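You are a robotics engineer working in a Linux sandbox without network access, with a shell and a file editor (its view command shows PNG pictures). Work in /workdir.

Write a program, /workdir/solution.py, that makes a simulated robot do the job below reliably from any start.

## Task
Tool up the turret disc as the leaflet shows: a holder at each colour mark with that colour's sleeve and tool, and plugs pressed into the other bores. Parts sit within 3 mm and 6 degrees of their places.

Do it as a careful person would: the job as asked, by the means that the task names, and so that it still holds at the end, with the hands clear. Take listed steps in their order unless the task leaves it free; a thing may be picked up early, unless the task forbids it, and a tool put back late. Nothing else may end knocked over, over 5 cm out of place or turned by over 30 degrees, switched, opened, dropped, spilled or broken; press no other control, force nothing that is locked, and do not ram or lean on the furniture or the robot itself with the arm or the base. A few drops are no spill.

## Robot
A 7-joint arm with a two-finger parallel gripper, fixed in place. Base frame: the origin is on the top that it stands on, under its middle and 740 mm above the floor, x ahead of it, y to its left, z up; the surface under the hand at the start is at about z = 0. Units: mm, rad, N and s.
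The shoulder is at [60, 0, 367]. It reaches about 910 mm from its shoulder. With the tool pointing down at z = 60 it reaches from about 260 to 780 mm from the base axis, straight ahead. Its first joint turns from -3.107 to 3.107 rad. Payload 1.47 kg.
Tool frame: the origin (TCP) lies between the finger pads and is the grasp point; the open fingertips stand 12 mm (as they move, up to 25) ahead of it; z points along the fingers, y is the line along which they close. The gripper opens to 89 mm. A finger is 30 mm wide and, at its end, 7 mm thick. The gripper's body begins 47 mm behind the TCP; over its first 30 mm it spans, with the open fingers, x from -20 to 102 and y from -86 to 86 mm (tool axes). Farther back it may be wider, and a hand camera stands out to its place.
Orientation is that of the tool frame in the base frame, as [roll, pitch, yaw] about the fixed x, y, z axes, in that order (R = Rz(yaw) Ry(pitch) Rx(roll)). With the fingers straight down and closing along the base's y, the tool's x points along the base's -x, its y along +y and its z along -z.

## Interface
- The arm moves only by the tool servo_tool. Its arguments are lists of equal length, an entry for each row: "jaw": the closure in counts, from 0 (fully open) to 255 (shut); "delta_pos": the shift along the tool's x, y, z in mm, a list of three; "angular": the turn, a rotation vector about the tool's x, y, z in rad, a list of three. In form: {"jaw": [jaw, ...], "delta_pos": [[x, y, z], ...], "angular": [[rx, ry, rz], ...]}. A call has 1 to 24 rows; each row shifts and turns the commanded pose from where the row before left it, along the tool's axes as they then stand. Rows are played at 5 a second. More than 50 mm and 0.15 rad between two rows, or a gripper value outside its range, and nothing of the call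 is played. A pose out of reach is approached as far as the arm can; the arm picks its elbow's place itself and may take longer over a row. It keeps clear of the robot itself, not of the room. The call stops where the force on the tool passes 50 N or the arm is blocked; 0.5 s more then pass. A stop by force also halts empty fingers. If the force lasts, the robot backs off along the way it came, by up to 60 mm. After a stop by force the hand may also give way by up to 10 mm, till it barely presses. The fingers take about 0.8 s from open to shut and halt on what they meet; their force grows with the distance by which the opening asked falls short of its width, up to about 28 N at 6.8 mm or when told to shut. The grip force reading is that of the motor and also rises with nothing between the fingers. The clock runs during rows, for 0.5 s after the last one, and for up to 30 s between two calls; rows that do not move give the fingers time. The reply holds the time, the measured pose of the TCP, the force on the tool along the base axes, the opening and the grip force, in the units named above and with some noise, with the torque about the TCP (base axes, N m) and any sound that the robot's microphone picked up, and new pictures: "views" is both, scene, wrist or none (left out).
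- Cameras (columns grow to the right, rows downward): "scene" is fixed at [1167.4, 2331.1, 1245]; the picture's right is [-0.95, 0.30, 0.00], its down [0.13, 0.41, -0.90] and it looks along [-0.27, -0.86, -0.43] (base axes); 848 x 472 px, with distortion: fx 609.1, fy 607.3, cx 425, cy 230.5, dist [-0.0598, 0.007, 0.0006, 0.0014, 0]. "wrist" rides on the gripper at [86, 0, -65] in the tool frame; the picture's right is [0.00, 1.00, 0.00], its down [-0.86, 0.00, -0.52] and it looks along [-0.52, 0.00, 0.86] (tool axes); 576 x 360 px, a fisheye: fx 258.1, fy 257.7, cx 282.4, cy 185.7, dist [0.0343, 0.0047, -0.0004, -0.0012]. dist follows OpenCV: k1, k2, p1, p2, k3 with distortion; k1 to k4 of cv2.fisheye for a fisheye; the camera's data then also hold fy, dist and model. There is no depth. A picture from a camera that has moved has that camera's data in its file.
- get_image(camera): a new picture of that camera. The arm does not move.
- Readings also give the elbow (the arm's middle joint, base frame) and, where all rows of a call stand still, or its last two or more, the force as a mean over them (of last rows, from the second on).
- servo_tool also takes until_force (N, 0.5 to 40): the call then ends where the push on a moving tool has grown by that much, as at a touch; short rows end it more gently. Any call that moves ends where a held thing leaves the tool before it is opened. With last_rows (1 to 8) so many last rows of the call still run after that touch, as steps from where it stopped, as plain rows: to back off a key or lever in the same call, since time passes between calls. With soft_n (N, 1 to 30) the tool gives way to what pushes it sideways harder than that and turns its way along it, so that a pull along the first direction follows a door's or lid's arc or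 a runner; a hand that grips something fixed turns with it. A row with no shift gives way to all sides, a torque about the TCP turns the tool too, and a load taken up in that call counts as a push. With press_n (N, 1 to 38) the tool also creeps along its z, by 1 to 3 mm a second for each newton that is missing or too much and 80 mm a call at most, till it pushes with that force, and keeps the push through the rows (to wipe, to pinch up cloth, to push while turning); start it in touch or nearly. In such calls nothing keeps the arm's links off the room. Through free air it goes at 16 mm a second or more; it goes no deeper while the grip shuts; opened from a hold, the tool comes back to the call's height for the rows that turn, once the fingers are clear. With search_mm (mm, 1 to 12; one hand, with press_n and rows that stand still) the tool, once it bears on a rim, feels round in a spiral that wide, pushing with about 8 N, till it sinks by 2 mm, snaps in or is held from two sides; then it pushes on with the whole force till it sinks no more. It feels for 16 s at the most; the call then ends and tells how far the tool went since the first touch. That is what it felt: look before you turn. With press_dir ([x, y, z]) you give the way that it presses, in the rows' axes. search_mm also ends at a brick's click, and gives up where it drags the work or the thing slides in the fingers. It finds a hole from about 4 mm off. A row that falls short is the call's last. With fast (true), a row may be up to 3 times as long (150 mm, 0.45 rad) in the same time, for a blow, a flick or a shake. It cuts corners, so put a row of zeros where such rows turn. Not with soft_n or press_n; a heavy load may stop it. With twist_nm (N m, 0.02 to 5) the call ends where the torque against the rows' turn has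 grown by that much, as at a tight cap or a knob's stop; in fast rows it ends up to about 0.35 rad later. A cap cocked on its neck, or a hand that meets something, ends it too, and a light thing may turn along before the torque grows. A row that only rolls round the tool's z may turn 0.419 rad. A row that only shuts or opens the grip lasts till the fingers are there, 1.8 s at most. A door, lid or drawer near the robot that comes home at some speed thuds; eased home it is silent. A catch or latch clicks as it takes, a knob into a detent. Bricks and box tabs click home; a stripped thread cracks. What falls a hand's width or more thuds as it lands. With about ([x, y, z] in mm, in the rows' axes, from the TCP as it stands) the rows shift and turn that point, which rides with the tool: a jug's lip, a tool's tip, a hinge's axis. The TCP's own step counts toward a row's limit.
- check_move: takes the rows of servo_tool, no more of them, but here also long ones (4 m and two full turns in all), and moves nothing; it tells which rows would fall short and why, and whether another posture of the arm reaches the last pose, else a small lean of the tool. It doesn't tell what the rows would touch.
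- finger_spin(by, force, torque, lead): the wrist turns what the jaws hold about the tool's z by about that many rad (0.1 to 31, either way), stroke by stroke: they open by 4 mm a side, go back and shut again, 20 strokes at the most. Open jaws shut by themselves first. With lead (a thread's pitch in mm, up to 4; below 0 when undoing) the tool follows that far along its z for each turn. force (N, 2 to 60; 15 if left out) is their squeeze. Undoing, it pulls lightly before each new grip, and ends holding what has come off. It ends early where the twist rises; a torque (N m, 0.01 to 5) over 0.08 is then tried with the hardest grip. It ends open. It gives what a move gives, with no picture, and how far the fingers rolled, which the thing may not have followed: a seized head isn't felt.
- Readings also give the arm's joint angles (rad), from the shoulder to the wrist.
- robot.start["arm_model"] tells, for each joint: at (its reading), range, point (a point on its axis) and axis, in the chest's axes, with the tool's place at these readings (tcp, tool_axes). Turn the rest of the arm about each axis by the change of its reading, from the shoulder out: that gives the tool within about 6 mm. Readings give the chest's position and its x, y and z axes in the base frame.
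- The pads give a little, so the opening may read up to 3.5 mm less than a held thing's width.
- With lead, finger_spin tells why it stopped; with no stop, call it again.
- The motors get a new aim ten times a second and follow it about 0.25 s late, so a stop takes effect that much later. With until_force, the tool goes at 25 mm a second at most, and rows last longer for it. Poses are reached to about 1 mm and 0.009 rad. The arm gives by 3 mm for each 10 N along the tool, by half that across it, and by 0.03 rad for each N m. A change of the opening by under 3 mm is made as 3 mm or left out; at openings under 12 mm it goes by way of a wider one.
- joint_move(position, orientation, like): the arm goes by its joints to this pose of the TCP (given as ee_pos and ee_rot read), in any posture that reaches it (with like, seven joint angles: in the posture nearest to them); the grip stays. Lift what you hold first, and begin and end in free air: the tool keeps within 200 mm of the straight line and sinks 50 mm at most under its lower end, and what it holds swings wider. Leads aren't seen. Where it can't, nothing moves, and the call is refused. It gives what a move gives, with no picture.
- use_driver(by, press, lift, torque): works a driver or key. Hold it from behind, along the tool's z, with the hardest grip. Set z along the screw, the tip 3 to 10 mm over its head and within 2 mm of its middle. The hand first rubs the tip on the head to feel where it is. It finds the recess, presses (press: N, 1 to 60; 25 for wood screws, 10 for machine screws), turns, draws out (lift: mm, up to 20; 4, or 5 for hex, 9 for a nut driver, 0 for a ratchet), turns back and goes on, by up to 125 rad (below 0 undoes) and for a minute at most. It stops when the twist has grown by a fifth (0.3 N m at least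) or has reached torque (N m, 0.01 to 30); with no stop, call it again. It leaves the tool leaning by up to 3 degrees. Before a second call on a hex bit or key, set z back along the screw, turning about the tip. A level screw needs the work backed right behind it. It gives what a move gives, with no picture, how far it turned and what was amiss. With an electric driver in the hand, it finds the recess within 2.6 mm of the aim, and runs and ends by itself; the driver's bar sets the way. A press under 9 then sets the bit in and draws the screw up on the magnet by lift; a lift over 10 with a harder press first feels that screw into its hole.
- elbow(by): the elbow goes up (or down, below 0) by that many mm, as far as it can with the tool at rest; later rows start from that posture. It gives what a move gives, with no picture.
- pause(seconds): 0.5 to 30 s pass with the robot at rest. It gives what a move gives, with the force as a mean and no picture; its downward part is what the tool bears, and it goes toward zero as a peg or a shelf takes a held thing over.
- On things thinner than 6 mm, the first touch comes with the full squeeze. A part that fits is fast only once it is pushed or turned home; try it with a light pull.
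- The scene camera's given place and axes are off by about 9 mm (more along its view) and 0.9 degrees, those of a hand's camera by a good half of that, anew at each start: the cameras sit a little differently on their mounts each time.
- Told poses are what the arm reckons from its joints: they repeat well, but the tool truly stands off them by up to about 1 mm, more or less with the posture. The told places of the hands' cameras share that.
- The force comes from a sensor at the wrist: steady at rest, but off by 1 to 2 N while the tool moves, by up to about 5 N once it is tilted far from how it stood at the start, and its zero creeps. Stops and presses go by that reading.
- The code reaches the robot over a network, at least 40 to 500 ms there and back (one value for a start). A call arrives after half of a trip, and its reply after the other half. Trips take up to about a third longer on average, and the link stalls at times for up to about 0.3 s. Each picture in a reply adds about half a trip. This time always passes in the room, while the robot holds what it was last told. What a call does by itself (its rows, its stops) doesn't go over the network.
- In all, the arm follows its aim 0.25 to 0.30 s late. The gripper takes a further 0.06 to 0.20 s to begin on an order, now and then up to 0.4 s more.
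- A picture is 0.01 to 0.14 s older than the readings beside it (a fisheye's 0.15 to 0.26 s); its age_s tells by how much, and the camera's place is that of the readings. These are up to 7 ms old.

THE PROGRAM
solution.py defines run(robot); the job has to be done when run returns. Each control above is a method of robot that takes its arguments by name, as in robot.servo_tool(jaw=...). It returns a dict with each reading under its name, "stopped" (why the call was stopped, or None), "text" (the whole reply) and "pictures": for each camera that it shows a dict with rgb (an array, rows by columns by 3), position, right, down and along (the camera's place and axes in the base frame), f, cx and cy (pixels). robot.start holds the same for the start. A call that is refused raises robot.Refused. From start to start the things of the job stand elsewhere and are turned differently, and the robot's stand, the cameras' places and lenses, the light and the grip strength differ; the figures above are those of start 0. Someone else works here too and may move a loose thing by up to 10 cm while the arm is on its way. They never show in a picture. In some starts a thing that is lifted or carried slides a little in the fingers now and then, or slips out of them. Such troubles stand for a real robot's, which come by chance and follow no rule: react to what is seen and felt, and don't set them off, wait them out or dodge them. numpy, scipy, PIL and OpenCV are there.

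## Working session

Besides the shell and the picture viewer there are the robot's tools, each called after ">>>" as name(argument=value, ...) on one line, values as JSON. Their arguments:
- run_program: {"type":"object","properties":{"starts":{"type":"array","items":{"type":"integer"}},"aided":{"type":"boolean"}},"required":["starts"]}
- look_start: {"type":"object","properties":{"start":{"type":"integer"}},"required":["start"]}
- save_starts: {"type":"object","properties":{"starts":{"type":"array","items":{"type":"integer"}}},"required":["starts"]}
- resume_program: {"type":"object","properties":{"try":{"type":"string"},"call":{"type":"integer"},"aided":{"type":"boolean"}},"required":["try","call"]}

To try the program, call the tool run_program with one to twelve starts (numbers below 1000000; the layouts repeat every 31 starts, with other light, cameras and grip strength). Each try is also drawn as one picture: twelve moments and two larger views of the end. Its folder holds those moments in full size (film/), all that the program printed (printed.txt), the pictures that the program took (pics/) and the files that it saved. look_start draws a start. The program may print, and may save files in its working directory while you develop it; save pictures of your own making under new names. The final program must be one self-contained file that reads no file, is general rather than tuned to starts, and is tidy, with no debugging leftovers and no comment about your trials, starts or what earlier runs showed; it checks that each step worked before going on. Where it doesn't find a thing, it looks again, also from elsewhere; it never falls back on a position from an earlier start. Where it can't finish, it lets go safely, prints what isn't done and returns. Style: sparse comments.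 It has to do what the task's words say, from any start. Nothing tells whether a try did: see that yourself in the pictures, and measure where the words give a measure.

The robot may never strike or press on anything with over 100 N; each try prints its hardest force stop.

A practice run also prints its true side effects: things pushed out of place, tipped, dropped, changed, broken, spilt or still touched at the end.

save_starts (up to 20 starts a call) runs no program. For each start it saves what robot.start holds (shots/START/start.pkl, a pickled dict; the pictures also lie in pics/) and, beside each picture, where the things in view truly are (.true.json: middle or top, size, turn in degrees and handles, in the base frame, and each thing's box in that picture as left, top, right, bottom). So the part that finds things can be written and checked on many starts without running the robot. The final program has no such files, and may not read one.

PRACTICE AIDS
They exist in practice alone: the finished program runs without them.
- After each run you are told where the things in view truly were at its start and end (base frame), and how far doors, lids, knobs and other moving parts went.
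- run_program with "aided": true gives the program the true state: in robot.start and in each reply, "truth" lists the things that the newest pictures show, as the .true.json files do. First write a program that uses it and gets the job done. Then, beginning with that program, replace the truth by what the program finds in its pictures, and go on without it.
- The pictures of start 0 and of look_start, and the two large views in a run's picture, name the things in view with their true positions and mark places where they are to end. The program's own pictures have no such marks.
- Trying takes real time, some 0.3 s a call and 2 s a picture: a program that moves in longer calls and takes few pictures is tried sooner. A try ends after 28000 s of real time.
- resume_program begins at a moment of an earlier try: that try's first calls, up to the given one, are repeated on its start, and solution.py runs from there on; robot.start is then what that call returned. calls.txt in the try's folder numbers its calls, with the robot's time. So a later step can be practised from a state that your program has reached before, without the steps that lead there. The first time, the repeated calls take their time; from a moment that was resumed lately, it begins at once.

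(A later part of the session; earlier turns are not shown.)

```bash
cd /workdir; cat src/c_arm.py src/d_see.py
```

```text
# ---------------------------------------------------------------- moving

class Arm:
    def __init__(self, robot):
        self.robot, self.jaw = robot, 0
        self.kin = Kinematics(robot.start)
        self.note(robot.start)

    def note(self, reply):
        self.reply, self.stopped, self.width = reply, reply.get('stopped'), reply['width']
        self.position, self.joints = np.array(reply['ee_pos'], float), np.array(reply['joint angles'], float)
        self.rotation = Rotation.from_euler('xyz', reply['ee_rot']).as_matrix()
        self.force = np.array(reply.get('mean force') or reply['contact_force'], float)

    def rows_to(self, position, rotation, step):
        twist = turn_of(self.rotation.T @ rotation)
        n = int(max(np.linalg.norm(position - self.position) / step, np.linalg.norm(twist) / 0.12)) + 1
        n = min(n, 24)
        frames = self.rotation @ turn(np.outer(np.arange(n) / n, twist))
        shifts = (position - self.position) / n @ frames
        return dict(jaw=[self.jaw] * n, delta_pos=shifts.tolist(), angular=[(twist / n).tolist()] * n)

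    def slide(self, position, rotation=None, step=20, **options):
        rows = self.rows_to(position, self.rotation if rotation is None else rotation, step)
        self.note(self.robot.servo_tool(**rows, views='none', **options))

    def settle(self, position, rotation):
        for _ in range(3):
            self.slide(position, rotation, 8, until_force=12)
            if self.stopped or np.linalg.norm(position - self.position) < 0.5:
                return

    def stand(self, rows=2, views='none', **options):
        still = [[0, 0, 0]] * rows
        self.note(self.robot.servo_tool(jaw=[self.jaw] * rows, delta_pos=still, angular=still, views=views, **options))

    def press(self, force, rows, direction=-UP, **options):
        self.stand(rows, press_n=force, press_dir=(direction @ self.rotation).tolist(), **options)

    def open_to(self, width):
        self.jaw = int(np.clip(round((88.8 - width) / 0.348), 0, 255))
        self.stand(3)

    def swing(self, goal):
        """Follows the straight joint path, by rows of the servo where a joint move is refused."""
        path = np.linspace(self.joints, goal, int(np.abs((goal - self.joints) * [1, 1, 1, 1, 1, 1, 0.5]).max() / 0.8) + 2)
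        for before, q in zip(path, path[1:]):
            positions, rotations = self.kin.forward(np.linspace(before, q, 6)[1:])[:2]
            angles = Rotation.from_matrix(rotations[-1]).as_euler('xyz')
            try:
                self.note(self.robot.joint_move(position=positions[-1].tolist(), orientation=angles.tolist(), like=q.tolist()))
            except self.robot.Refused:
                for position, rotation in zip(positions, rotations):
                    self.slide(position, rotation)
                    self.expect_at(position, 8)
            self.expect_at(positions[-1], 8)

    def expect_at(self, position, tolerance):
        if np.linalg.norm(position - self.position) > tolerance:
            raise Trouble('the hand met something on its way') if self.stopped else NoWay('the arm fell short')


# ---------------------------------------------------------------- pictures

def ramp(value, zero, one):
    return np.clip((value - zero) / (one - zero), 0, 1)


class Camera:
    """What the pictures of the hand's camera share: the error of its mount and its colour cast."""

    def __init__(self):
        self.mount, self.gain = np.zeros(6), np.ones(3, np.float32)

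    def balance(self, views):
        """Scales the colours so that the wooden top has a standard shade."""
        rgb = np.concatenate([view.rgb[:240:3, 90:490:3].reshape(-1, 3) for view in views]) + 2
        red, blue = np.log(rgb[:, 0] / rgb[:, 1]), np.log(rgb[:, 2] / rgb[:, 1])
        wood = (red > 0.02) & (red < 0.36) & (red - blue > 0.24) & (red - blue < 0.75) & (rgb[:, 1] > 25)
        if wood.sum() > 500:
            self.gain = (np.exp([0.17, 0, -0.3]) / np.median(rgb[wood], 0)).astype(np.float32)
        for view in views:
            view.maps.clear()


class View:
    def __init__(self, camera, picture, position, rotation, width):
        self.camera, self.lens, self.maps = camera, picture, {}
        self.rgb = cv2.GaussianBlur(picture['rgb'].astype(np.float32), (0, 0), 0.6)
        self.position, self.rotation, self.width = position, rotation, width
        self.told = np.array([picture['right'], picture['down'], picture['along']], float)

    @property
    def eye(self):
        return self.lens['position'] + self.camera.mount[:3] @ self.told

    def project(self, points):
        q = (points - self.eye) @ self.told.T @ turn(self.camera.mount[3:])
        r = np.hypot(q[..., 0], q[..., 1]) + 1e-9
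        t = np.arctan2(r, q[..., 2])
        bent = np.where(t < 1.4, t * np.polyval([*self.lens['dist'][3::-1], 1], t * t), 4) / r
        return q[..., :2] * bent[..., None] * [self.lens['f'], self.lens['fy']] + [self.lens['cx'], self.lens['cy']]

    def map(self, name):
        if name not in self.maps:
            if name == 'image':
                self.maps[name] = (self.rgb + 2) * self.camera.gain
            else:
                self.maps[name] = (self.open_field() if name == 'open' else likeness(self.map('image'), name)).astype(np.float32)
        return self.maps[name]

    def open_field(self):
        rows, columns = np.indices(self.rgb.shape[:2])
        inside = (np.hypot(columns - self.lens['cx'], rows - self.lens['cy']) < 1.09 * self.lens['f']).astype(np.uint8)
        for piece in hand_pieces(self.width)[:FINGER_PIECES + 2]:
            uv = self.project(surface_points(piece, 12) @ self.rotation.T + self.position)
            cv2.fillConvexPoly(inside, cv2.convexHull(uv.round().astype(np.int32)), 0)
        return cv2.erode(inside, np.ones((7, 7), np.uint8), borderValue=0)

    def read(self, name, uv):
        flat = np.resize(uv.astype(np.float32), (uv.size // 2048 + 1, 1024, 2))
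        values = cv2.remap(self.map(name), flat, None, cv2.INTER_LINEAR)
        return values.reshape(-1, *values.shape[2:])[:uv.size // 2].reshape(uv.shape[:-1] + values.shape[2:])

    def sees(self, points, solids=(), inset=1.5):
        seen = self.read('open', self.project(points)) > 0.5
        for solid in solids:
            seen[seen] = ~solid.hides(points[seen], self.eye, inset)
        return seen

    def edges(self, points, tangents, span):
        """For points on an outline: the likeliest edge across it, the direction across, and the edge's weight."""
        uv = self.project(points)
        along = unit(self.project(points + 0.2 * tangents) - uv)
        across = along[:, ::-1] * [1, -1]
        s = np.arange(-span - 1.5, span + 1.6, 0.5)
        line = uv[:, None] + s[:, None] * across[:, None]
        profile = np.mean([self.read('image', line + k * along[:, None]) for k in (-1, 0, 1)], 0)
        step = profile[:, 2:] - profile[:, :-2]
        slope = np.linalg.norm(step, axis=2) / np.sqrt(profile[:, 1:-1].mean(2) + 0.2)
        before, peak, after, s = slope[:, :-2], slope[:, 1:-1], slope[:, 2:], s[2:-2]
        merit = np.where((peak >= before) & (peak > after), np.sqrt(peak) * np.exp(-0.5 * (s / span) ** 2), 0)
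        pick = np.arange(len(uv)), merit.argmax(1)
        offset = s[pick[1]] + 0.25 * (after - before)[pick] / np.maximum((2 * peak - before - after)[pick], 1e-6)
        weight = ramp(peak[pick], 0.035, 0.13) * (merit[pick] > 0)
        return uv + np.clip(offset, -span, span)[:, None] * across, across, weight


def likeness(image, name):
    """How well each pixel has a named colour, from 0 to 1."""
    red, green, blue = np.moveaxis(np.log(cv2.GaussianBlur(image, (0, 0), 0.7) + 0.03), 2, 0)
    warm, light = red - blue, (red + green + blue) / 3
    if name == 'red':
        return ramp(red - np.maximum(green, blue), 0.36, 0.6) * ramp(red, -1.1, -0.7)
    if name == 'green':
        return ramp(green - np.maximum(red, blue), 0.06, 0.22) * ramp(green, -1.6, -1.2)
    if name == 'blue':
        return ramp(blue - np.maximum(red, green), 0.18, 0.4) * ramp(blue, -1.4, -1.0)
    if name == 'yellow':
        return ramp(green - blue, 0.48, 0.72) * ramp(red - green, 0.42, 0.3) * ramp(green, -1.0, -0.6)
    if name == 'wood':
        return ramp(np.abs(warm - 0.47), 0.22, 0.13) * ramp(np.abs(red - green - 0.17), 0.13, 0.07) * ramp(green, -1.4, -1)
    if name == 'pale':
        return ramp(np.abs(warm - 0.1), 0.22, 0.12) * ramp(light, -0.5, -0.2)
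    if name == 'white':
        return ramp(np.abs(warm - 0.1), 0.25, 0.15) * ramp(light, -1.0, -0.6)
    return np.maximum(ramp(light, -0.8, -1.1), ramp(warm, 0.1, 0) * ramp(light, 0.1, -0.2)) * ramp(np.abs(red - green), 0.25, 0.15)


def mean_likeness(views, name, points, solids=(), doubt=0.5):
    """The mean likeness at points over the views that see them, held back where those are few."""
    total, count = np.zeros(points.shape[:-1]), np.zeros(points.shape[:-1])
    for view in views:
        seen = view.sees(points, solids)
        total[seen] += view.read(name, view.project(points[seen]))
        count += seen
    return total / (count + doubt), count


def circle(centre, axis, radius, n=28):
    spokes = heading(np.arange(n) * 2 * np.pi / n) @ frame_about(axis).T
    return centre + radius * spokes, np.cross(axis, spokes)


def fit_edges(views, outline, put, guess, spread, spans):
    """Fits parameters so that outlines fall on edges in the views, and tells how well they do.

    outline(view, x) gives points and tangents in a model's frame, put(x, points) places those in the base frame.
    """
    x, spread = np.array(guess, float), np.maximum(spread, 1e-5)
    for span in spans:
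        found = []
        for view in views:
            points, tangents = outline(view, x)
            if len(points):
                placed_points = put(x, points)
                found.append((view, points, *view.edges(placed_points, put(x, points + tangents) - placed_points, span)))
        if not found:
            return x, 0.0

        def misfit(x):
            return np.concatenate([((view.project(put(x, points)) - uv) * across).sum(1)
                                   for view, points, uv, across, _ in found])

        weight, error = np.concatenate([entry[-1] for entry in found]), misfit(x)
        J = np.column_stack([(misfit(x + 0.01 * d) - error) / 0.01 if d.max() > 1e-5 else 0 * error for d in np.diag(spread)])
        move, prior = np.zeros(len(x)), (x - guess) / spread
        for scale in (span, 0.5 * span, 0.3 * span, 0.25 * span):
            w = weight / (1 + ((error + J @ move) / scale) ** 2) ** 2
            move = -np.linalg.solve(J.T @ (w[:, None] * J) + np.eye(len(x)), J.T @ (w * error) + prior)
        x += move * spread
    return x, float(np.sum(weight * np.exp(-0.5 * (misfit(x) / 0.8) ** 2)) / (len(weight) + 5))


# ---------------------------------------------------------------- the disc

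@dataclass
class Disc:
    pose: np.ndarray    # x, y and the direction of bore 0
    marks: dict         # colour: number of its bore

    def spot(self, number, radius=BORE_CIRCLE, z=DISC_TOP):
        return np.array([*self.pose[:2], z]) + radius * heading(self.pose[2] - number * np.pi / 4)

    def outline(self, bores=range(8)):
        """The rims of the bores and marks, in the disc's own frame."""
        own = Disc(np.zeros(3), self.marks)
        rims = [circle(own.spot(k), UP, 11.0) for k in bores]
        rims += [circle(own.spot(k, MARK_CIRCLE), UP, 7.5) for k in self.marks.values()]
        return [np.concatenate(part) for part in zip(*rims)]


def on_bench(pose, points):
    """Places points by a pose of x, y, yaw and, if given, rise."""
    return points @ turn(pose[2] * UP).T + [pose[0], pose[1], np.sum(pose[3:])]


def ground(centre, half, step, z=0.0):
    ticks = np.arange(-half, half + step / 2, step)
    x, y = np.meshgrid(centre[0] + ticks, centre[1] + ticks)
    return np.stack([x, y, np.full_like(x, z)], -1)


def shifted(image, steps):
    return cv2.warpAffine(image, np.float32([[1, 0, -steps[0]], [0, 1, -steps[1]]]), image.shape[::-1])


def find_disc(view, step=2.5):
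    """Looks for a ring of eight dark bores with the four colour marks inside it."""
    def spots(image, radius):
        return cv2.GaussianBlur(image, (0, 0), 0.5 * radius / step) - cv2.GaussianBlur(image, (0, 0), 1.3 * radius / step)

    grid = ground(view.eye, 450, step, DISC_TOP)
    uv, seen = view.project(grid), view.sees(grid)
    light = np.log(view.read('image', uv).mean(2) + 0.2)
    dark = np.clip(-4 * spots(light, 11), -1, 1) * seen
    paints = {name: 3 * spots(view.read(name, uv), 7.5) * seen for name in ('red', 'green', 'blue')}
    paints['white'] = 4 * spots(light, 7.5) * seen
    best = (0, None)
    for yaw in np.radians(np.arange(0, 45, 3)):
        angles = yaw - np.arange(8) * np.pi / 4
        spokes = heading(angles) / step
        marks = {name: np.array([shifted(paint, MARK_CIRCLE * a) for a in spokes]) for name, paint in paints.items()}
        score = np.mean([shifted(dark, BORE_CIRCLE * a) for a in spokes], 0).clip(0)
        score *= np.mean([mark.max(0).clip(0, 0.8) for mark in marks.values()], 0)
        at = np.unravel_index(score.argmax(), score.shape)
        numbers = {name: int(mark[:, at[0], at[1]].argmax()) for name, mark in marks.items()}
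        if score[at] > best[0] and len(set(numbers.values())) == 4:
            first = numbers['red']
            best = (score[at], Disc(np.array([*grid[at][:2], angles[first]]), {c: (k - first) % 8 for c, k in numbers.items()}))
    return best


def disc_in_view(view, disc, solids, spread, spans, bores=range(8)):
    """The disc's x, y, yaw and rise as one view shows them, and how well it fits."""
    points, tangents = disc.outline(bores)

    def outline(view, x):
        seen = view.sees(on_bench(x, points), solids)
        return points[seen], tangents[seen]

    return fit_edges([view], outline, on_bench, np.r_[disc.pose, 0], np.array(spread), spans)


def calibrate(camera, views):
    """Finds the disc, and with it the true place of the camera on the hand."""
    sightings = []
    for view in views:
        if 'disc' not in view.maps:
            view.maps['disc'] = None
            score, disc = find_disc(view)
            if score > 0.4:
                pose, fit = disc_in_view(view, disc, (), [4, 4, 0.05, 10], (5, 4, 3, 2))
                if fit > 0.35:
                    view.maps['disc'] = (score, disc, view.project(on_bench(pose, disc.outline()[0][::14])))
        if view.maps['disc']:
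            sightings.append((view, *view.maps['disc']))
    if not sightings:
        raise Trouble('the disc is not to be seen')
    disc = max(sightings, key=lambda s: s[1])[2]
    sightings = [s for s in sightings if s[2].marks == disc.marks]
    points, tangents = disc.outline()
    spread = np.array([30, 30, 0.1, 5, 5, 7, 0.008, 0.008, 0.008])

    def put(x, points):
        camera.mount = x[3:]
        return on_bench(x[:3], points)

    def outline(view, x):
        seen = view.sees(put(x, points))
        return points[seen], tangents[seen]

    def misfit(x):
        at = put(x, points[::14])
        return np.concatenate([(view.project(at) - uv).ravel() for view, _, _, uv in sightings] + [x[3:] / spread[3:]])

    rough = least_squares(misfit, np.r_[disc.pose, camera.mount], x_scale=spread, loss='soft_l1').x
    x, _ = fit_edges([s[0] for s in sightings], outline, put, rough, spread / 4, (3, 2, 2))
    camera.mount = x[3:]
    for view in views:
        view.maps.pop('open', None)
    return Disc(x[:3], disc.marks)
```

```bash
cd /workdir; cat src/e_find.py
```

```text
# ---------------------------------------------------------------- the bench and what is fixed on it

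def find_bench(views, disc):
    """The outline of the wooden top, as a convex polygon."""
    grid = ground(disc.pose, 900, 8)
    wood = (mean_likeness(views, 'wood', grid)[0] > 0.3).astype(np.uint8)
    _, labels, sizes, _ = cv2.connectedComponentsWithStats(cv2.morphologyEx(wood, cv2.MORPH_OPEN, np.ones((3, 3))))
    top = np.isin(labels, np.flatnonzero(sizes[:, cv2.CC_STAT_AREA] > 400)) & (labels > 0)
    if not top.any():
        raise Trouble('the bench is not to be seen')
    return cv2.convexHull(grid[top][:, :2].astype(np.float32))[:, 0]


def inside(polygon, points):
    sides = np.roll(polygon, -1, 0) - polygon
    gaps = points[..., None, :2] - polygon
    return (sides[:, 0] * gaps[..., 1] - sides[:, 1] * gaps[..., 0] >= 0).all(-1)


def rectangle(centre, along, across, spacing):
    """Points on a rectangle with the given half sides, and its tangents there."""
    points, tangents = [], []
    for a, b in ((along, across), (across, -along), (-along, -across), (-across, along)):
        shares = np.linspace(-0.9, 0.9, int(2 * np.linalg.norm(a) / spacing) + 1)[:, None]
        points.append(centre + b + shares * a)
        tangents.append(np.tile(unit(a), (len(shares), 1)))
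    return np.concatenate(points), np.concatenate(tangents)


def find_pale_panel(views, solids, bench, centre, along, across, yaws, step=6):
    """The pose (x, y, yaw) of a pale rectangle, whose middle and half sides are given in its own frame."""
    grid = ground(bench.mean(0), 750, step)
    on_top, layers = inside(bench, grid), {}

    def layer(z):
        z = int(round(z / 4) * 4)
        if z not in layers:
            layers[z] = np.zeros(on_top.shape, np.float32)
            layers[z][on_top] = mean_likeness(views, 'pale', grid[on_top] + z * UP, solids)[0]
        return layers[z]

    def border(margin):
        return rectangle(centre, along + margin * unit(along), across + margin * unit(across), np.linalg.norm(across) / 2)[0]

    best = (-np.inf, None)
    for yaw in yaws:
        inner, outer = (np.mean([shifted(layer(p[2]), p / step) for p in border(margin) @ turn(yaw * UP).T], 0)
                        for margin in (-7, 9))
        score = inner - outer
        at = np.unravel_index(score.argmax(), score.shape)
        if score[at] > best[0]:
            best = (score[at], np.array([*grid[at][:2], yaw]))
    points, tangents = rectangle(centre, along, across, 10)

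    def outline(view, x):
        seen = view.sees(on_bench(x, points), solids)
        return points[seen], tangents[seen]

    pose, fit = fit_edges(views, outline, on_bench, best[1], np.array([6, 6, 0.04]), (4, 3, 2, 2))
    return pose, min(best[0], fit)


def find_leaflet(views, solids, bench, disc):
    across, slope, _ = leaflet_axes(0).T
    back = np.arctan2(*(disc.pose[:2] - [60, 0])[::-1])
    return find_pale_panel(views, solids, bench, slope * LEAFLET_HEIGHT / 2, across * LEAFLET_HALF,
                           slope * LEAFLET_HEIGHT / 2, back + np.radians(np.arange(-180, 180, 3)))


def find_rack(views, solids, bench, half):
    return find_pale_panel(views, solids, bench, RACK_TOP * UP, np.array([half[0], 0, 0]), np.array([0, half[1], 0]),
                           np.radians(np.arange(0, 180, 3)))


def back_wall(bench, disc, leaflet):
    """A solid beyond the edge of the bench that lies behind the leaflet."""
    yaw = disc.pose[2] + np.round(wrap(leaflet[2] - disc.pose[2]) / (np.pi / 2)) * np.pi / 2
    depth = (bench @ heading(yaw)[:2]).max()
    return block(*(heading(yaw) * (depth + 290))[:2], yaw, 300, 2000, 0, 700)


# ---------------------------------------------------------------- loose parts

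def part_outline(part, eye):
    """The silhouettes and rims of a part that an eye sees, with their tangents."""
    kind, axis = part.kind, part.axis
    height = (eye - part.foot) @ axis
    toward = eye - part.at(height)
    distance, toward = np.linalg.norm(toward) + 1e-6, unit(toward)
    pointed = kind.group == 'tool'
    rims, pieces = [(kind.length, kind.bore, height > kind.length, False)], []
    for s0, s1, r in kind.sections:
        rims += [(s0, r - 0.4, height < s0, True), (s1, 0 if pointed else r - 0.2, height > s1, True)]
        shown = (s1 - s0) * distance / np.hypot(distance, height)
        s = np.linspace(s0 + 2, s1 - (7 if pointed else 2), int(shown / 2.5))[:, None]
        for side in (-1, 1) if distance > 1.2 * r else ():
            spoke = r / distance * toward + side * np.sqrt(1 - (r / distance) ** 2) * np.cross(axis, toward)
            pieces.append((part.at(s) + r * spoke, np.tile(axis, (len(s), 1))))
    if pointed and kind.colour != 'white':
        rims += [(s, kind.radius, False, True) for s in kind.painted]
    for s, r, whole, near_half in rims:
        points, tangents = circle(part.at(s), axis, r, int(2.5 * r) + 1)
        shown = (whole | near_half & ((points - part.at(s)) @ toward > r * r / distance)) & (r > 0)
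        pieces.append((points[shown], tangents[shown]))
    points, tangents = (np.concatenate(column) for column in zip(*pieces))
    shown = ~np.any([solid.hides(points, eye, 0.8) for solid in part.solids()], 0)
    return points[shown], tangents[shown]


def fit_part(part, views, solids, spread, spans, frame=np.eye(3)):
    """The part moved onto its edges; spread tells how far it may shift along and turn about the frame's axes."""
    pivot = part.head

    def motion(x):
        R = turn(frame @ x[3:])
        return pivot - R @ pivot + frame @ x[:3], R

    def put(x, points):
        shift, R = motion(x)
        return points @ R.T + shift

    def outline(view, x):
        shift, R = motion(x)
        points, tangents = part_outline(part, (view.eye - shift) @ R)
        seen = view.sees(put(x, points), solids, 0.5)
        return points[seen], tangents[seen]

    x, score = fit_edges(views, outline, put, np.zeros(6), spread, spans)
    fitted = part.moved(*motion(x))
    fitted.score = score
    return fitted


def paint_of(part, views, solids):
    """How much more of its colour the painted stretch has than its surroundings, and in how many views it shows."""
    kind, shares = part.kind, []
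    s0, s1 = kind.painted
    bodies = [rod(part.foot, part.axis, max(a, s0), min(b, s1), r) for a, b, r in kind.sections if b > s0]
    ticks = np.linspace(-1.25, 1.25, 15) * np.hypot(kind.radius, (s1 - s0) / 2)
    plane = np.stack(np.meshgrid(ticks, ticks, [0]), -1).reshape(-1, 3)
    for view in views:
        toward = unit(view.eye - part.head)
        rays = part.head + plane @ frame_about(toward).T - view.eye
        share = 1.2 * kind.radius / np.linalg.norm(part.head - view.eye)
        seen = view.sees(view.eye + (1 - share) * rays, solids)
        painted = np.any([body.hides(view.eye + 2 * rays, view.eye, 0) for body in bodies], 0)
        if (view.eye - part.at(s0)) @ part.axis < 0 < s0:
            painted &= ~rod(part.foot, part.axis, 0, s0, kind.sections[0][2]).hides(view.eye + 2 * rays, view.eye, 0)
        if (seen & painted).sum() > 0.4 * painted.sum() and (seen & ~painted).any():
            colour = view.read(kind.colour, view.project(view.eye + rays))
            shares.append(colour[seen & painted].mean() - colour[seen & ~painted].mean())
    return (float(np.mean(shares)) if shares else 0.0), len(shares)


def colour_spots(kind, views, solids, bench, count):
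    """Places where the views agree on the kind's colour, the best first."""
    radius = kind.radius
    grid = ground(bench.mean(0), 800, 5)
    on_top, spots = inside(bench, grid), []
    for z in (12, 33, 57, 82) if radius > 12 else (8, 20, 33, 45, 57, 74):
        votes = np.zeros(on_top.shape, np.float32)
        votes[on_top] = mean_likeness(views, kind.colour, grid[on_top] + z * UP, doubt=0.8)[0]
        likely = votes > 0.04
        votes[likely] = mean_likeness(views, kind.colour, grid[likely] + z * UP, solids, 0.8)[0]
        votes = cv2.GaussianBlur(votes, (0, 0), radius / 11) - 0.8 * cv2.GaussianBlur(votes, (0, 0), radius / 3)
        peaks = (votes == cv2.dilate(votes, np.ones((7, 7)))) & (votes > 0.05)
        spots += list(zip(votes[peaks], grid[peaks] + z * UP))
    cube = np.stack(np.meshgrid(*[np.linspace(-1.2, 1.2, 7)] * 3), -1).reshape(-1, 3)
    kernel, chosen = np.exp(-(cube ** 2).sum(1)), []
    for _, spot in sorted(spots, key=lambda s: -s[0])[:8 * count]:
        for _ in range(4):
            weights = kernel * mean_likeness(views, kind.colour, spot + radius * cube, solids)[0] ** 3
            spot = spot + radius * (weights @ cube) / (weights.sum() + 1e-6)
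        apart = all(np.linalg.norm(spot - other) > radius for other in chosen)
        if apart and spot[2] > 0 and clearance(spot[None, None], solids)[0] > 0.3 * radius:
            chosen.append(spot)
    return chosen[:count]


def plausible(part, solids):
    """Whether a part rests on something and, but for its shank, stays out of other things."""
    kind, points = part.kind, part.points()
    shank = kind.mouth_z - kind.seat_z if part.upright else -1
    core = part.at(np.linspace(max(shank, 0) + 6, kind.length - 3, 8)[:, None])
    free = np.concatenate([core, points[(points - part.foot) @ part.axis > shank]])
    return points[:, 2].min() > -5 and clearance(points[None], solids + [BENCH])[0] < 4 and clearance(free[None], solids)[0] > -4


def settled(part, solids):
    """An upright part at the height of what it stands on or in."""
    ring = circle(part.foot * [1, 1, 0], UP, 9, 8)[0][:, None]
    levels = [z for z in (0, 4, 8, RACK_TOP, DISC_TOP)
              if np.abs(clearance(ring + (z + 1) * UP, solids + [BENCH]) - 1).min() < 0.1]
    levels += [RACK_FLOOR] * (RACK_TOP in levels) + [part.kind.seat_z] * (DISC_TOP in levels)
    rise = min((z - part.foot[2] for z in levels), key=abs, default=0.0)
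    return part.moved(rise * UP * (abs(rise) < 5), np.eye(3))


def laid_flat(part):
    """A part that lies on the bare bench in the pose in which it rests there, or None."""
    kind = part.kind
    rise, height = (0.105, kind.sections[0][2] - 0.5) if kind.group == 'sleeve' else (0, kind.radius)
    if abs(part.axis[2] - rise) > 0.12 or abs(part.head[2] - height - rise * kind.middle) > 3:
        return None
    axis = unit(unit(part.axis * [1, 1, 0]) + rise * UP)
    return Part(kind, (part.head - kind.middle * axis) * [1, 1, 0] + height * UP, axis)


def judged(part, views, solids):
    """The part with a score that also reckons with its colour and its footing."""
    paint = paint_of(part, views, solids)[0]
    coloured = 1.0 if part.kind.group == 'tool' else ramp(paint, 0.08, 0.3)
    return Part(part.kind, part.foot, part.axis, (part.score + 0.25 * paint) * coloured * plausible(part, solids))


def in_sight(part, eye, solids):
    points = circle(part.at(part.kind.painted[1]), part.axis, part.kind.radius, 12)[0]
    hidden = np.any([solid.hides(points, eye, 0) for solid in solids], 0)
    return hidden.mean() < 0.3


def nearest_views(spot, views, solids, count=7):
    return sorted((v for v in views if v.sees(spot[None], solids)[0]), key=lambda v: np.linalg.norm(v.eye - spot))[:count]


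def refit(part, views, solids):
    """A part that should be within a few millimetres of where it was."""
    flat = laid_flat(part)
    spread = [0, 0, 0, 0] if part.upright else [0, 0, 0, 0.12] if flat else [0.7, 0.03, 0.03, 0.12]
    return judged(fit_part(flat or part, views, solids, [2.5, 2.5, *spread], (7, 5, 3, 2, 2)), views, solids)


def upright_at(kind, spot, views, solids):
    fits = []
    for rise in (0, -8, 6):
        part = fit_part(Part(kind, spot + (rise - kind.middle) * UP), views, solids, [5, 5, 5, 0, 0, 0], (6, 4, 3, 2))
        fits.append(judged(fit_part(settled(part, solids), views, solids, [2, 2, 0, 0, 0, 0], (2, 2)), views, solids))
    return max(fits, key=lambda part: part.score)


def toppled_at(kind, spot, views, solids):
    """The best fit of a part that lies, leans or stands on its head."""
    axes = [np.cos(rise) * heading(yaw) + np.sin(rise) * UP for rise in np.radians([-30, -7, 7, 25, 50])
            for yaw in np.radians(np.arange(0, 360, 8 if kind.group == 'tool' else 15))] + [-UP]
    parts = [Part(kind, spot - kind.middle * axis, axis) for axis in axes]
    lowest = [part.points()[:, 2].min() for part in parts]
    parts = [part.moved(-z * UP * (z < 8), np.eye(3)) for part, z in zip(parts, lowest) if z > -8]
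    for keep, size, spans in ((14, 0.05, (4,)), (4, 0.1, (4, 3)), (1, 0.1, (3, 2, 2))):
        fits = [fit_part(part, views[:4 if keep > 9 else 7], solids, [4, 4, 2, size, size, size], spans) for part in parts]
        parts = sorted((judged(fit, views[:5], solids) for fit in fits), key=lambda part: -part.score)[:keep]
    return refit(parts[0], views, solids) if laid_flat(parts[0]) else parts[0]


def part_at(kind, spot, views, solids):
    """The best fit of a part whose colour is at the spot."""
    views = nearest_views(spot, views, solids)
    upright = upright_at(kind, spot, views, solids)
    if upright.score > 0.72:
        return upright
    toppled = toppled_at(kind, spot, views, solids)
    return toppled if toppled.score > upright.score + 0.04 else upright


def find_parts(kind, count, views, solids, bench):
    found = []
    for spot in colour_spots(kind, views, solids, bench, count + 5):
        others = solids + solids_of(found)
        if sum(part.score > 0.65 for part in found) < count and clearance(spot[None, None], others)[0] > 0.3 * kind.radius:
            part = part_at(kind, spot, views, others)
            if part.score > 0.4:
                found.append(part)
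    return sorted(found, key=lambda part: -part.score)[:count]


def find_racked_tools(kinds, rack, views, solids):
    """The tools that stand in the rack, whichever way round that is."""
    choices = []
    for yaw in (rack[2], rack[2] + np.pi):
        guesses = [Part(kind, on_bench([*rack[:2], yaw], np.array([*TOOL_HOLES[kind.name], RACK_FLOOR]))) for kind in kinds]
        choices.append([])
        for guess in guesses:
            others = solids + solids_of(guesses, guess)
            choices[-1].append(refit(guess, nearest_views(guess.head, views, others), others))
    return [tool for tool in max(choices, key=lambda tools: sum(tool.score for tool in tools)) if tool.score > 0.4]


# ---------------------------------------------------------------- close work

def held_in_view(view, held):
    """A held part, in the tool frame, as a view shows it. It can only have slid or turned between the pads."""
    def fit(guess, shift, tilt, spans):
        part = fit_part(guess.moved(view.position, view.rotation), [view], (), [shift, 0.4, shift, 0.004, tilt, 0.004],
                        spans, view.rotation)
        part.score += 0.25 * paint_of(part, [view], ())[0] - 0.4 * angle_between(part.axis, view.rotation @ held.axis)
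        return in_tool(part, view.position, view.rotation)

    best = fit(held, 0.7, 0.012, (5, 3, 2, 2))
    if best.score < 0.8:
        pivot = held.at(np.clip((15 * UP - held.foot) @ held.axis, *held.kind.grip))
        down = unit(-UP @ view.rotation * [1, 0, 1])
        shifts = [s * down + t * np.cross(down, [0, 1, 0]) for s in (-4, 0, 4, 8, 13, 18, 24) for t in (-5, 0, 5)]
        guesses = [held.moved(pivot - R @ pivot + shift, R) for shift in shifts
                   for R in turn(np.outer([-0.3, -0.12, 0, 0.12, 0.3], [0, 1, 0]))]
        guesses = sorted((fit(guess, 2, 0.06, (7, 4)) for guess in guesses), key=lambda part: -part.score)
        slid = max((fit(guess, 2, 0.06, (3, 2, 2)) for guess in guesses[:5]), key=lambda part: part.score)
        if slid.score > best.score + 0.1:
            best = slid
    return best


def rise_in_view(view, seat, solids):
    fits = [fit_part(seat.moved(rise * UP, np.eye(3)), [view], solids, [0.4, 0.4, 3, 0.01, 0.01, 0], (5, 3, 2))
            for rise in (0, 6, 12, 18, 24)]
    fits = [judged(fit, [view], solids) for fit in fits]
    best = max(fits, key=lambda fit: fit.score + 0.08 * (fit is fits[0]))
    in_line = best.score > 0.25 and np.hypot(*(best.head - seat.head)[:2]) < 3
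    return best.foot[2] - seat.foot[2] if in_line else None


def drift_in_view(view, disc, seated, solids, spot):
    """How far from its reckoned place a spot on the disc appears, going by the rims and the seated parts."""
    taken = {bore for _, bore in seated}
    rims, tangents = disc.outline([k for k in range(8) if k not in taken])
    pieces = [(on_bench(disc.pose, rims), tangents @ turn(disc.pose[2] * UP).T)]
    pieces += [part_outline(part, view.eye) for part in seated.values()]
    points, tangents = (np.concatenate(column) for column in zip(*pieces))
    seen = view.sees(points, solids)
    x, score = fit_edges([view], lambda *_: (points[seen] - spot, tangents[seen]), lambda x, p: spot + on_bench(x, p),
                         np.zeros(4), [1.5, 1.5, 0.006, 0.8], (5, 3, 2, 2))
    return x[[0, 1, 3]] * (score > 0.3)
```

```bash
cd /workdir; cat src/f_job.py
```

```text
# ---------------------------------------------------------------- the job

ENTRY_GAP = 8.0
TRIES_PER_STEP = 6


@dataclass
class Move:
    part: Part
    held: Part
    pick: Reach
    target: Part
    put: Reach
    cost: float


def lift_for(part, solids):
    """How far a part has to rise to be free of what it stands in or on."""
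    lifts = np.arange(6.0, 60.0, 4.0)
    free = clearance(part.points() + lifts[:, None, None] * UP, solids) > min(4, part.kind.radius)
    return lifts[free.argmax()]


class Job:
    def __init__(self, robot):
        self.arm, self.camera = Arm(robot), Camera()
        self.planner = Planner(self.arm.kin)
        self.pivot = self.arm.kin.points[0] * [1, 1, 0]
        self.eye = (robot.start['pictures']['wrist']['position'] - self.arm.position) @ self.arm.rotation
        self.fixtures = [Solid(robot.start['pictures']['scene']['position'], np.eye(3), [70, 70, 70])]
        self.unknown = [block(0, 0, 0, 2000, 2000, 0, 270)]
        self.disc = self.bench = self.tool_rack = self.held = None
        self.body, self.steps, self.loose, self.seated = [], [], [], {}

    # ------------------------------------------------------------ what is where

    def solids(self, *without):
        return self.fixtures + self.unknown + solids_of(self.loose + list(self.seated.values()), *without)

    def screens(self, *without):
        """What may hide things from the camera."""
        held = [] if self.held is None else self.held.moved(self.arm.position, self.arm.rotation).solids()
        return [solid for solid in self.solids(*without) if solid not in self.unknown] + STAND + COLUMN + held

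    def undone(self):
        return [step for step in self.steps if step not in self.seated]

    def seat(self, step):
        kind, bore = step
        return Part(kind, self.disc.spot(bore, z=kind.seat_z))

    def socket(self, step):
        """The seated parts that take the part of a step."""
        return [part for (kind, bore), part in self.seated.items() if bore == step[1] and kind != step[0]]

    # ------------------------------------------------------------ looking

    def look(self):
        arm = self.arm
        arm.stand(2, 'wrist')
        return View(self.camera, arm.reply['pictures']['wrist'], arm.position, arm.rotation, arm.width)

    def views_from(self, stations):
        """A view from each station that can be reached; a station is a list of poses of which the first clear one is taken."""
        views, solids = [], self.solids()
        for poses in stations:
            positions, rotations = (np.array(column) for column in zip(*poses))
            joints, cost = self.planner.postures(positions, rotations, solids)
            clear = np.isfinite(cost) & (self.planner.hand_room(positions, rotations, 89, solids) > 22)
            if clear.any():
                try:
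                    self.travel(joints[clear.argmax()])
                except NoWay:
                    continue
                if self.arm.jaw:
                    self.arm.open_to(89)
                views.append(self.look())
        return views

    def ring(self, bearings, radius, height, lean):
        return [[(self.pivot + height * UP + radius * heading(b), hand_down(b, np.radians(lean)))] for b in bearings]

    def around(self, spot, heights, angles=(-135, -45, 45, 135)):
        yaws = self.bearing(spot) + np.radians(angles)
        return [[(np.array([*spot[:2], z]) - 15 * heading(yaw), hand_down(yaw)) for z in heights] for yaw in yaws]

    def bearing(self, spot):
        return np.arctan2(spot[1] - self.pivot[1], spot[0] - self.pivot[0])

    def far_views(self):
        ahead = self.bearing(self.disc.pose)
        inner = self.ring(ahead + np.radians([-90, -45, 0, 45, 90]), 370, 420, 15)
        return self.views_from(inner + self.ring(ahead + np.radians([70, 42, 14, -14, -42, -70]), 480, 390, 35))

    def disc_views(self):
        return self.views_from(self.around(self.disc.pose, (190, 220, 250, 290, 330)))

    def side_views(self):
        spots = [self.pivot + radius * heading(self.bearing(self.disc.pose) + angle)
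                 for radius, angle in ((430, -0.9), (600, -0.5), (600, 0.5), (430, 0.9))]
        return self.views_from([station for spot in spots for station in self.around(spot, (220, 270, 330), (-70, 70))])

    def explore(self):
        """Finds the disc, the fixtures and the parts."""
        arm = self.arm
        arm.slide(np.array([*arm.position[:2], max(arm.position[2], 400)]))
        views = [self.look()]
        for bearing in np.radians([-15, -60, 30, -105, 75, -150]):
            self.camera.balance(views)
            if find_disc(views[-1])[0] > 0.5:
                break
            views += self.views_from(self.ring([bearing], 370, 420, 15))
        self.disc = calibrate(self.camera, views)
        views += self.far_views()
        self.camera.balance(views)
        self.disc = calibrate(self.camera, views)
        self.bench = find_bench(views, self.disc)
        leaflet, score = find_leaflet(views, disc_solids(*self.disc.pose) + STAND + COLUMN, self.bench, self.disc)
        if score > 0.3:
            self.fixtures += leaflet_solids(*leaflet) + [back_wall(self.bench, self.disc, leaflet)]
            self.unknown = [block(0, 0, 0, 2000, 2000, 0, 135)]
        views += self.disc_views()
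        self.disc = calibrate(self.camera, views)
        self.body = disc_solids(*self.disc.pose)
        self.fixtures += self.body
        for half in (TOOL_RACK, HOLDER_RACK):
            pose, score = find_rack(views, self.screens(), self.bench, half)
            if score < 0.35:
                views += self.side_views()
                pose, score = find_rack(views, self.screens(), self.bench, half)
            if score < 0.25:
                raise Trouble('a rack is not to be seen')
            self.fixtures += rack_solids(*pose, half)
            self.tool_rack = pose if half == TOOL_RACK else self.tool_rack
        marks = self.disc.marks
        self.steps = ([(PLUG, k) for k in range(8) if k not in marks.values()] + [(HOLDER, k) for k in marks.values()]
                      + [(kind, marks[kind.colour]) for kind in SLEEVES + TOOLS])
        self.take_stock(views)
        self.unknown = []

    def find_loose(self, views):
        """Finds the parts that are still to be fitted, and tells whether it has found them all."""
        wanted = [kind for kind, _ in self.undone()]
        self.loose = []
        self.loose = find_racked_tools([k for k in TOOLS if k in wanted], self.tool_rack, views, self.screens())
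        for kind in (HOLDER, PLUG) + SLEEVES + TOOLS:
            missing = wanted.count(kind) - sum(part.kind == kind for part in self.loose)
            if missing:
                self.loose += find_parts(kind, missing, views, self.screens(), self.bench)
        return len(self.loose) == len(wanted)

    def take_stock(self, views):
        if not self.find_loose(views):
            self.find_loose(views + self.side_views())
        for step in self.undone():
            for part in self.loose:
                if part.kind == step[0] != PLUG and part.upright and np.linalg.norm(part.foot - self.seat(step).foot) < 3:
                    self.loose.remove(part)
                    self.seated[step] = self.seat(step)
                    break

    def survey(self):
        views = self.far_views() + self.disc_views()
        self.review(views)
        self.take_stock(views)

    def review(self, views):
        """Strikes off seated parts that the views don't show in their places."""
        for step, part in list(self.seated.items()):
            screens = self.screens(part)
            near = nearest_views(part.head + 0.3 * part.kind.radius * UP, views, screens)
            seen = refit(part, near, screens)
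            if len(near) > 1 and (seen.score < 0.25 or np.linalg.norm(seen.foot - part.foot) > 4):
                del self.seated[step]

    # ------------------------------------------------------------ planning

    def plan_put(self, held, target, step, budget=np.inf):
        if step is None:
            return self.planner.reach(held, target.moved(UP, np.eye(3)), self.solids(), 6, budget)
        socket, kind, short = self.socket(step), target.kind, shortfall(held)
        support = solids_of(socket) if socket else self.body[:4]
        solids = [solid for solid in self.solids(*socket) if solid not in support]
        depth = kind.mouth_z - kind.seat_z - short
        if depth < 0.45 * (depth + short):
            return None
        return self.planner.reach(held, target.moved(short * UP, np.eye(3)), solids, depth + ENTRY_GAP, budget, support)

    def plan_move(self, part, targets, step, budget):
        """The cheapest grasp that serves both to pick a part up and to put it at one of the targets."""
        solids, best = self.solids(part), None
        lift = lift_for(part, solids)
        for grasp in grasps_for(part.kind):
            if grasp.cost > budget - 3:
                break
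            pick = self.planner.reach(grasp.held, part, solids, lift, budget - grasp.cost - 1)
            for target in targets if pick else ():
                put = self.plan_put(grasp.held, target, step, budget - grasp.cost - pick.cost)
                if put:
                    budget = grasp.cost + pick.cost + put.cost
                    best = Move(part, grasp.held, pick, target, put, budget)
                    break
        return best

    def resting_places(self, kind):
        """Poses in which a part can be left on a free patch of the bench: standing, if it can, and lying."""
        spots = ground(self.pivot, 600, 30).reshape(-1, 3)
        radius = np.linalg.norm(spots - self.pivot, axis=1)
        on_top = inside(self.bench, spots[:, None] + 110 * heading(np.arange(8) * np.pi / 4)).all(1)
        room = clearance(spots[:, None] + 10 * UP, self.solids() + STAND, 130)
        merit = np.where(on_top & (radius > 280), room - 0.2 * np.abs(radius - 450), -np.inf)
        standing, lying = [], []
        for _ in range(2):
            spot = spots[merit.argmax()]
            merit[np.linalg.norm(spots - spot, axis=1) < 120] = -np.inf
            standing += [Part(kind, spot)] * (kind.group != 'tool')
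            for axis in heading(self.bearing(spot) + np.radians([180, 90, -90])):
                lying.append(Part(kind, spot + kind.radius * UP - kind.length / 2 * axis, axis))
        return standing, lying

    # ------------------------------------------------------------ handling

    def travel(self, goal):
        for joints in self.planner.route(self.arm.joints, goal, self.arm.width, self.held, self.solids()):
            self.arm.swing(joints)
            self.expect_held()

    def go_to(self, position, reach):
        self.travel(self.arm.kin.inverse(position, reach.rotation, reach.joints[None], 20, 0)[0][0])

    def creep(self, position, rotation=None, force=8, tolerance=2.5):
        self.arm.slide(position, rotation, 5, until_force=force)
        self.expect_held()
        self.arm.expect_at(position, tolerance)

    def expect_held(self):
        if self.held is not None and abs(self.arm.width + 1 - 2 * self.held.kind.radius) > 4.5:
            kind, self.held = self.held.kind, None
            raise Trouble(f'the {kind.name} is not in the fingers')

    def confirm(self, part, view):
        """Brings the place of a loose part up to date, if the view shows it about where it was."""
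        if in_sight(part, view.eye, self.screens(part)):
            seen = refit(part, [view], self.screens(part))
            if seen.score < 0.28 or np.linalg.norm(seen.head - part.head) > 6 or angle_between(seen.axis, part.axis) > 0.25:
                raise Trouble(f'the {part.kind.name} is not where it was')
            part.foot, part.axis = seen.foot, seen.axis

    def peek_at(self, part):
        """Checks on a part from a place where nothing hides it."""
        stations = self.around(part.head, (180, 210, 250, 300), (0, -45, 45, -90, 90))
        poses = [(p, R) for station in stations for p, R in station if in_sight(part, p + R @ self.eye, self.screens(part))]
        for view in self.views_from([poses] if poses else []):
            self.confirm(part, view)

    def expect_neighbours(self, part, view):
        for other in self.loose:
            if other is not part and other.kind.group != 'tool' and np.linalg.norm(other.head - part.head) < 230:
                paint, count = paint_of(other, [view], self.screens(other))
                if count and paint < 0.04:
                    raise Trouble(f'a {other.kind.name} is not where it was')

    def pick(self, move, wary):
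        arm, reach, part = self.arm, move.pick, move.part
        hover = reach.position + BACK_OFF * reach.out
        if not in_sight(part, hover + reach.rotation @ self.eye, self.screens(part)):
            self.peek_at(part)
        self.go_to(hover, reach)
        arm.open_to(reach.width)
        view = self.look()
        self.confirm(part, view)
        if wary:
            self.expect_neighbours(part, view)
        position, rotation = nearest_pose(move.held, part, reach.rotation)
        try:
            arm.slide(position + (BACK_OFF - 6) * reach.out, rotation)
            self.creep(position, rotation, 6)
            self.confirm(part, self.look())
            if abs((part.head - arm.position) @ arm.rotation[:, 1]) > 1:
                arm.settle(*nearest_pose(move.held, part, rotation))
            arm.open_to(0)
            held = in_tool(part, arm.position, arm.rotation)
            self.held = Part(part.kind, held.foot * [1, 0, 1], unit(held.axis * [1, 0, 1]))
            self.loose.remove(part)
            self.creep(arm.position + reach.lift * UP, force=20, tolerance=5)
        except Trouble:
            self.loose += [part] * (part not in self.loose)
            self.leave(reach)
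            raise
        self.creep(arm.position + BACK_OFF * reach.away, force=12, tolerance=8)

    def leave(self, reach):
        self.held = None
        self.arm.open_to(reach.width)
        self.creep(self.arm.position + BACK_OFF * reach.out, force=12, tolerance=15)

    def measure_held(self):
        view = self.look()
        self.expect_held()
        seen = held_in_view(view, self.held)
        if seen.score > 0.3:
            self.held = seen
        return view

    def carry(self, move, step):
        """Brings the held part over its target, planning anew where it has slid in the fingers."""
        planned, reach = move.held, move.put
        for _ in range(4):
            self.go_to(reach.position + reach.lift * UP + BACK_OFF * reach.away, reach)
            view = self.measure_held()
            if np.linalg.norm(self.held.head - planned.head) < 2.5 and angle_between(self.held.axis, planned.axis) < 0.07:
                return reach, view
            planned, reach = self.held, self.plan_put(self.held, move.target, step)
            if reach is None:
                break
        raise Trouble(f'the {move.part.kind.name} sits badly in the fingers')

    def aim(self, step, view, gap):
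        """The pose of the hand that holds the part a gap above its bore."""
        kind, bore = step
        mouth = self.disc.spot(bore, z=kind.mouth_z)
        mouth = mouth + drift_in_view(view, self.disc, self.seated, self.screens(), mouth)
        return nearest_pose(self.held, Part(kind, mouth + gap * UP), self.arm.rotation)

    def insert(self, step, view):
        arm, kind = self.arm, step[0]
        self.creep(*self.aim(step, view, ENTRY_GAP), force=6)
        position, rotation = self.aim(step, self.measure_held(), 4)
        arm.settle(position, rotation)
        level, short = position[2] - 4, shortfall(self.held)
        depth = kind.mouth_z - kind.seat_z - short
        for attempt in range(4):
            arm.slide(np.array([*arm.position[:2], level - depth - 3 * (short == 0)]), step=2.5, until_force=9)
            self.expect_held()
            sunk = level - arm.position[2]
            entered = sunk > min(depth - 2.5, 3 if kind is PLUG else 11)
            if entered or attempt == 3:
                break
            if sunk < 3:
                arm.press(10, 3, search_mm=4)
            else:
                arm.stand(5, soft_n=2)
        if not entered or attempt and self.rise_seen(self.seat(step)) is None:
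            arm.slide(np.array([*arm.position[:2], level + 2 * ENTRY_GAP]), step=5)
            raise Trouble(f'the {kind.name} does not go in')
        if kind is PLUG and short == 0:
            arm.press(18, 5)

    def press_home(self, part):
        """Presses on a part with the shut fingertips, and tells how far it then stands proud."""
        arm = self.arm
        pushed = Part(part.kind, (tip_reach(0) + part.kind.length) * UP, -UP)
        reach = self.planner.reach(pushed, part, self.solids(part), 15)
        if reach is None:
            raise Trouble(f'there is no room to press on the {part.kind.name}')
        self.go_to(reach.position + BACK_OFF * UP, reach)
        arm.open_to(0)
        arm.slide(reach.position - 3 * UP, reach.rotation, 4, until_force=5)
        arm.press(28 if part.kind is PLUG else 12, 6)
        proud = arm.position[2] - reach.position[2]
        arm.slide(reach.position + BACK_OFF * UP, step=10)
        return proud

    def rise_seen(self, part):
        """How far above its seat a picture shows a part, or None if it is not in line with its bore."""
        view, screens = self.look(), self.solids(part) + STAND
        drift = drift_in_view(view, self.disc, self.seated, self.screens() + part.solids(), part.head)
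        return rise_in_view(view, part.moved(drift, np.eye(3)), screens)

    def looks_home(self, part, tolerance):
        rise = self.rise_seen(part)
        if rise is None:
            raise Trouble(f'the {part.kind.name} is not in its place')
        return rise < tolerance

    def secure(self, step):
        """Makes sure that a part which has been let go in its bore is home."""
        part = self.seat(step)
        self.loose.append(part)
        if part.kind is PLUG or not self.looks_home(part, 2.5):
            if self.press_home(part) > 2 or not self.looks_home(part, 4):
                raise Trouble(f'the {part.kind.name} does not go home')
        self.seated[step] = self.loose.pop()

    def set_down(self, move):
        reach, _ = self.carry(move, None)
        position, rotation = nearest_pose(self.held, move.target, self.arm.rotation)
        self.creep(position + ENTRY_GAP * UP, rotation)
        self.arm.slide(position - 3 * UP, step=1.5, until_force=3)
        self.leave(reach)
        self.loose.append(move.target)

    def put_aside(self):
        standing, lying = self.resting_places(self.held.kind)
        for target in standing + lying:
            reach = self.plan_put(self.held, target, None)
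            if reach:
                return self.set_down(Move(target, self.held, reach, target, reach, 0))
        raise Trouble(f'there is no place for the {self.held.kind.name}')

    def fit(self, step, wary):
        """Fits a part, or else shifts one to where it can be gripped better."""
        kind, seat, move = step[0], self.seat(step), None
        parts = sorted((part for part in self.loose if part.kind == kind), key=lambda part: not part.upright)
        if not parts:
            raise Trouble(f'no {kind.name} is to be seen')
        for part in parts:
            if kind is PLUG and part.upright and np.linalg.norm(part.foot - seat.foot) < 10:
                self.loose.remove(part)
                return self.secure(step)
        for part in parts:
            move = self.plan_move(part, [seat], step, move.cost - 1 if move else 26) or move
        if move is None:
            return self.shift(sorted(parts, key=lambda part: np.linalg.norm(part.head - seat.head)), wary)
        try:
            self.pick(move, wary)
            reach, view = self.carry(move, step)
            self.insert(step, view)
        except NoWay:
            self.planner.shun(move.pick.joints if self.held is None else move.put.joints)
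            raise
        self.leave(reach)
        self.secure(step)

    def shift(self, parts, wary):
        for part in parts:
            for targets in filter(None, self.resting_places(part.kind)):
                move = self.plan_move(part, targets, None, 45)
                if move:
                    self.pick(move, wary)
                    self.set_down(move)
                    return None if move.target.upright else self.survey()
        raise Trouble(f'the {parts[0].kind.name} cannot be gripped where it is')

    def recover(self, look):
        for _ in range(3):
            try:
                if self.held is not None:
                    self.put_aside()
                return self.survey() if look else None
            except Trouble as why:
                print(f'Trying again: {why}.')
                look = True
        raise Trouble('the bench cannot be put in order')

    def work(self):
        self.explore()
        tries = dict.fromkeys(self.steps, 0)
        while self.undone():
            step = self.undone()[0]
            tries[step] += 1
            if tries[step] > TRIES_PER_STEP:
                raise Trouble(f'the {step[0].name} could not be fitted')
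            try:
                self.fit(step, wary=tries[step] < 3)
                if not self.undone():
                    self.review(self.disc_views())
            except Trouble as why:
                print(f'Trying again: {why}.')
                self.recover(look=tries[step] > 2 or not isinstance(why, NoWay))

    def stand_clear(self):
        if self.held is not None:
            self.put_aside()
        if self.disc is not None:
            self.views_from(self.ring([self.bearing(self.disc.pose)], 370, 420, 15))


def run(robot):
    job = Job(robot)
    for stage in (job.work, job.stand_clear):
        try:
            stage()
        except (Trouble, robot.Refused) as why:
            print(f'Stopped: {why}.')
    if job.steps and not job.undone():
        print('The disc is tooled up.')
    else:
        print('Not done:', ', '.join(f'{kind.name} in bore {bore + 1}' for kind, bore in job.undone()) or 'all steps')
```

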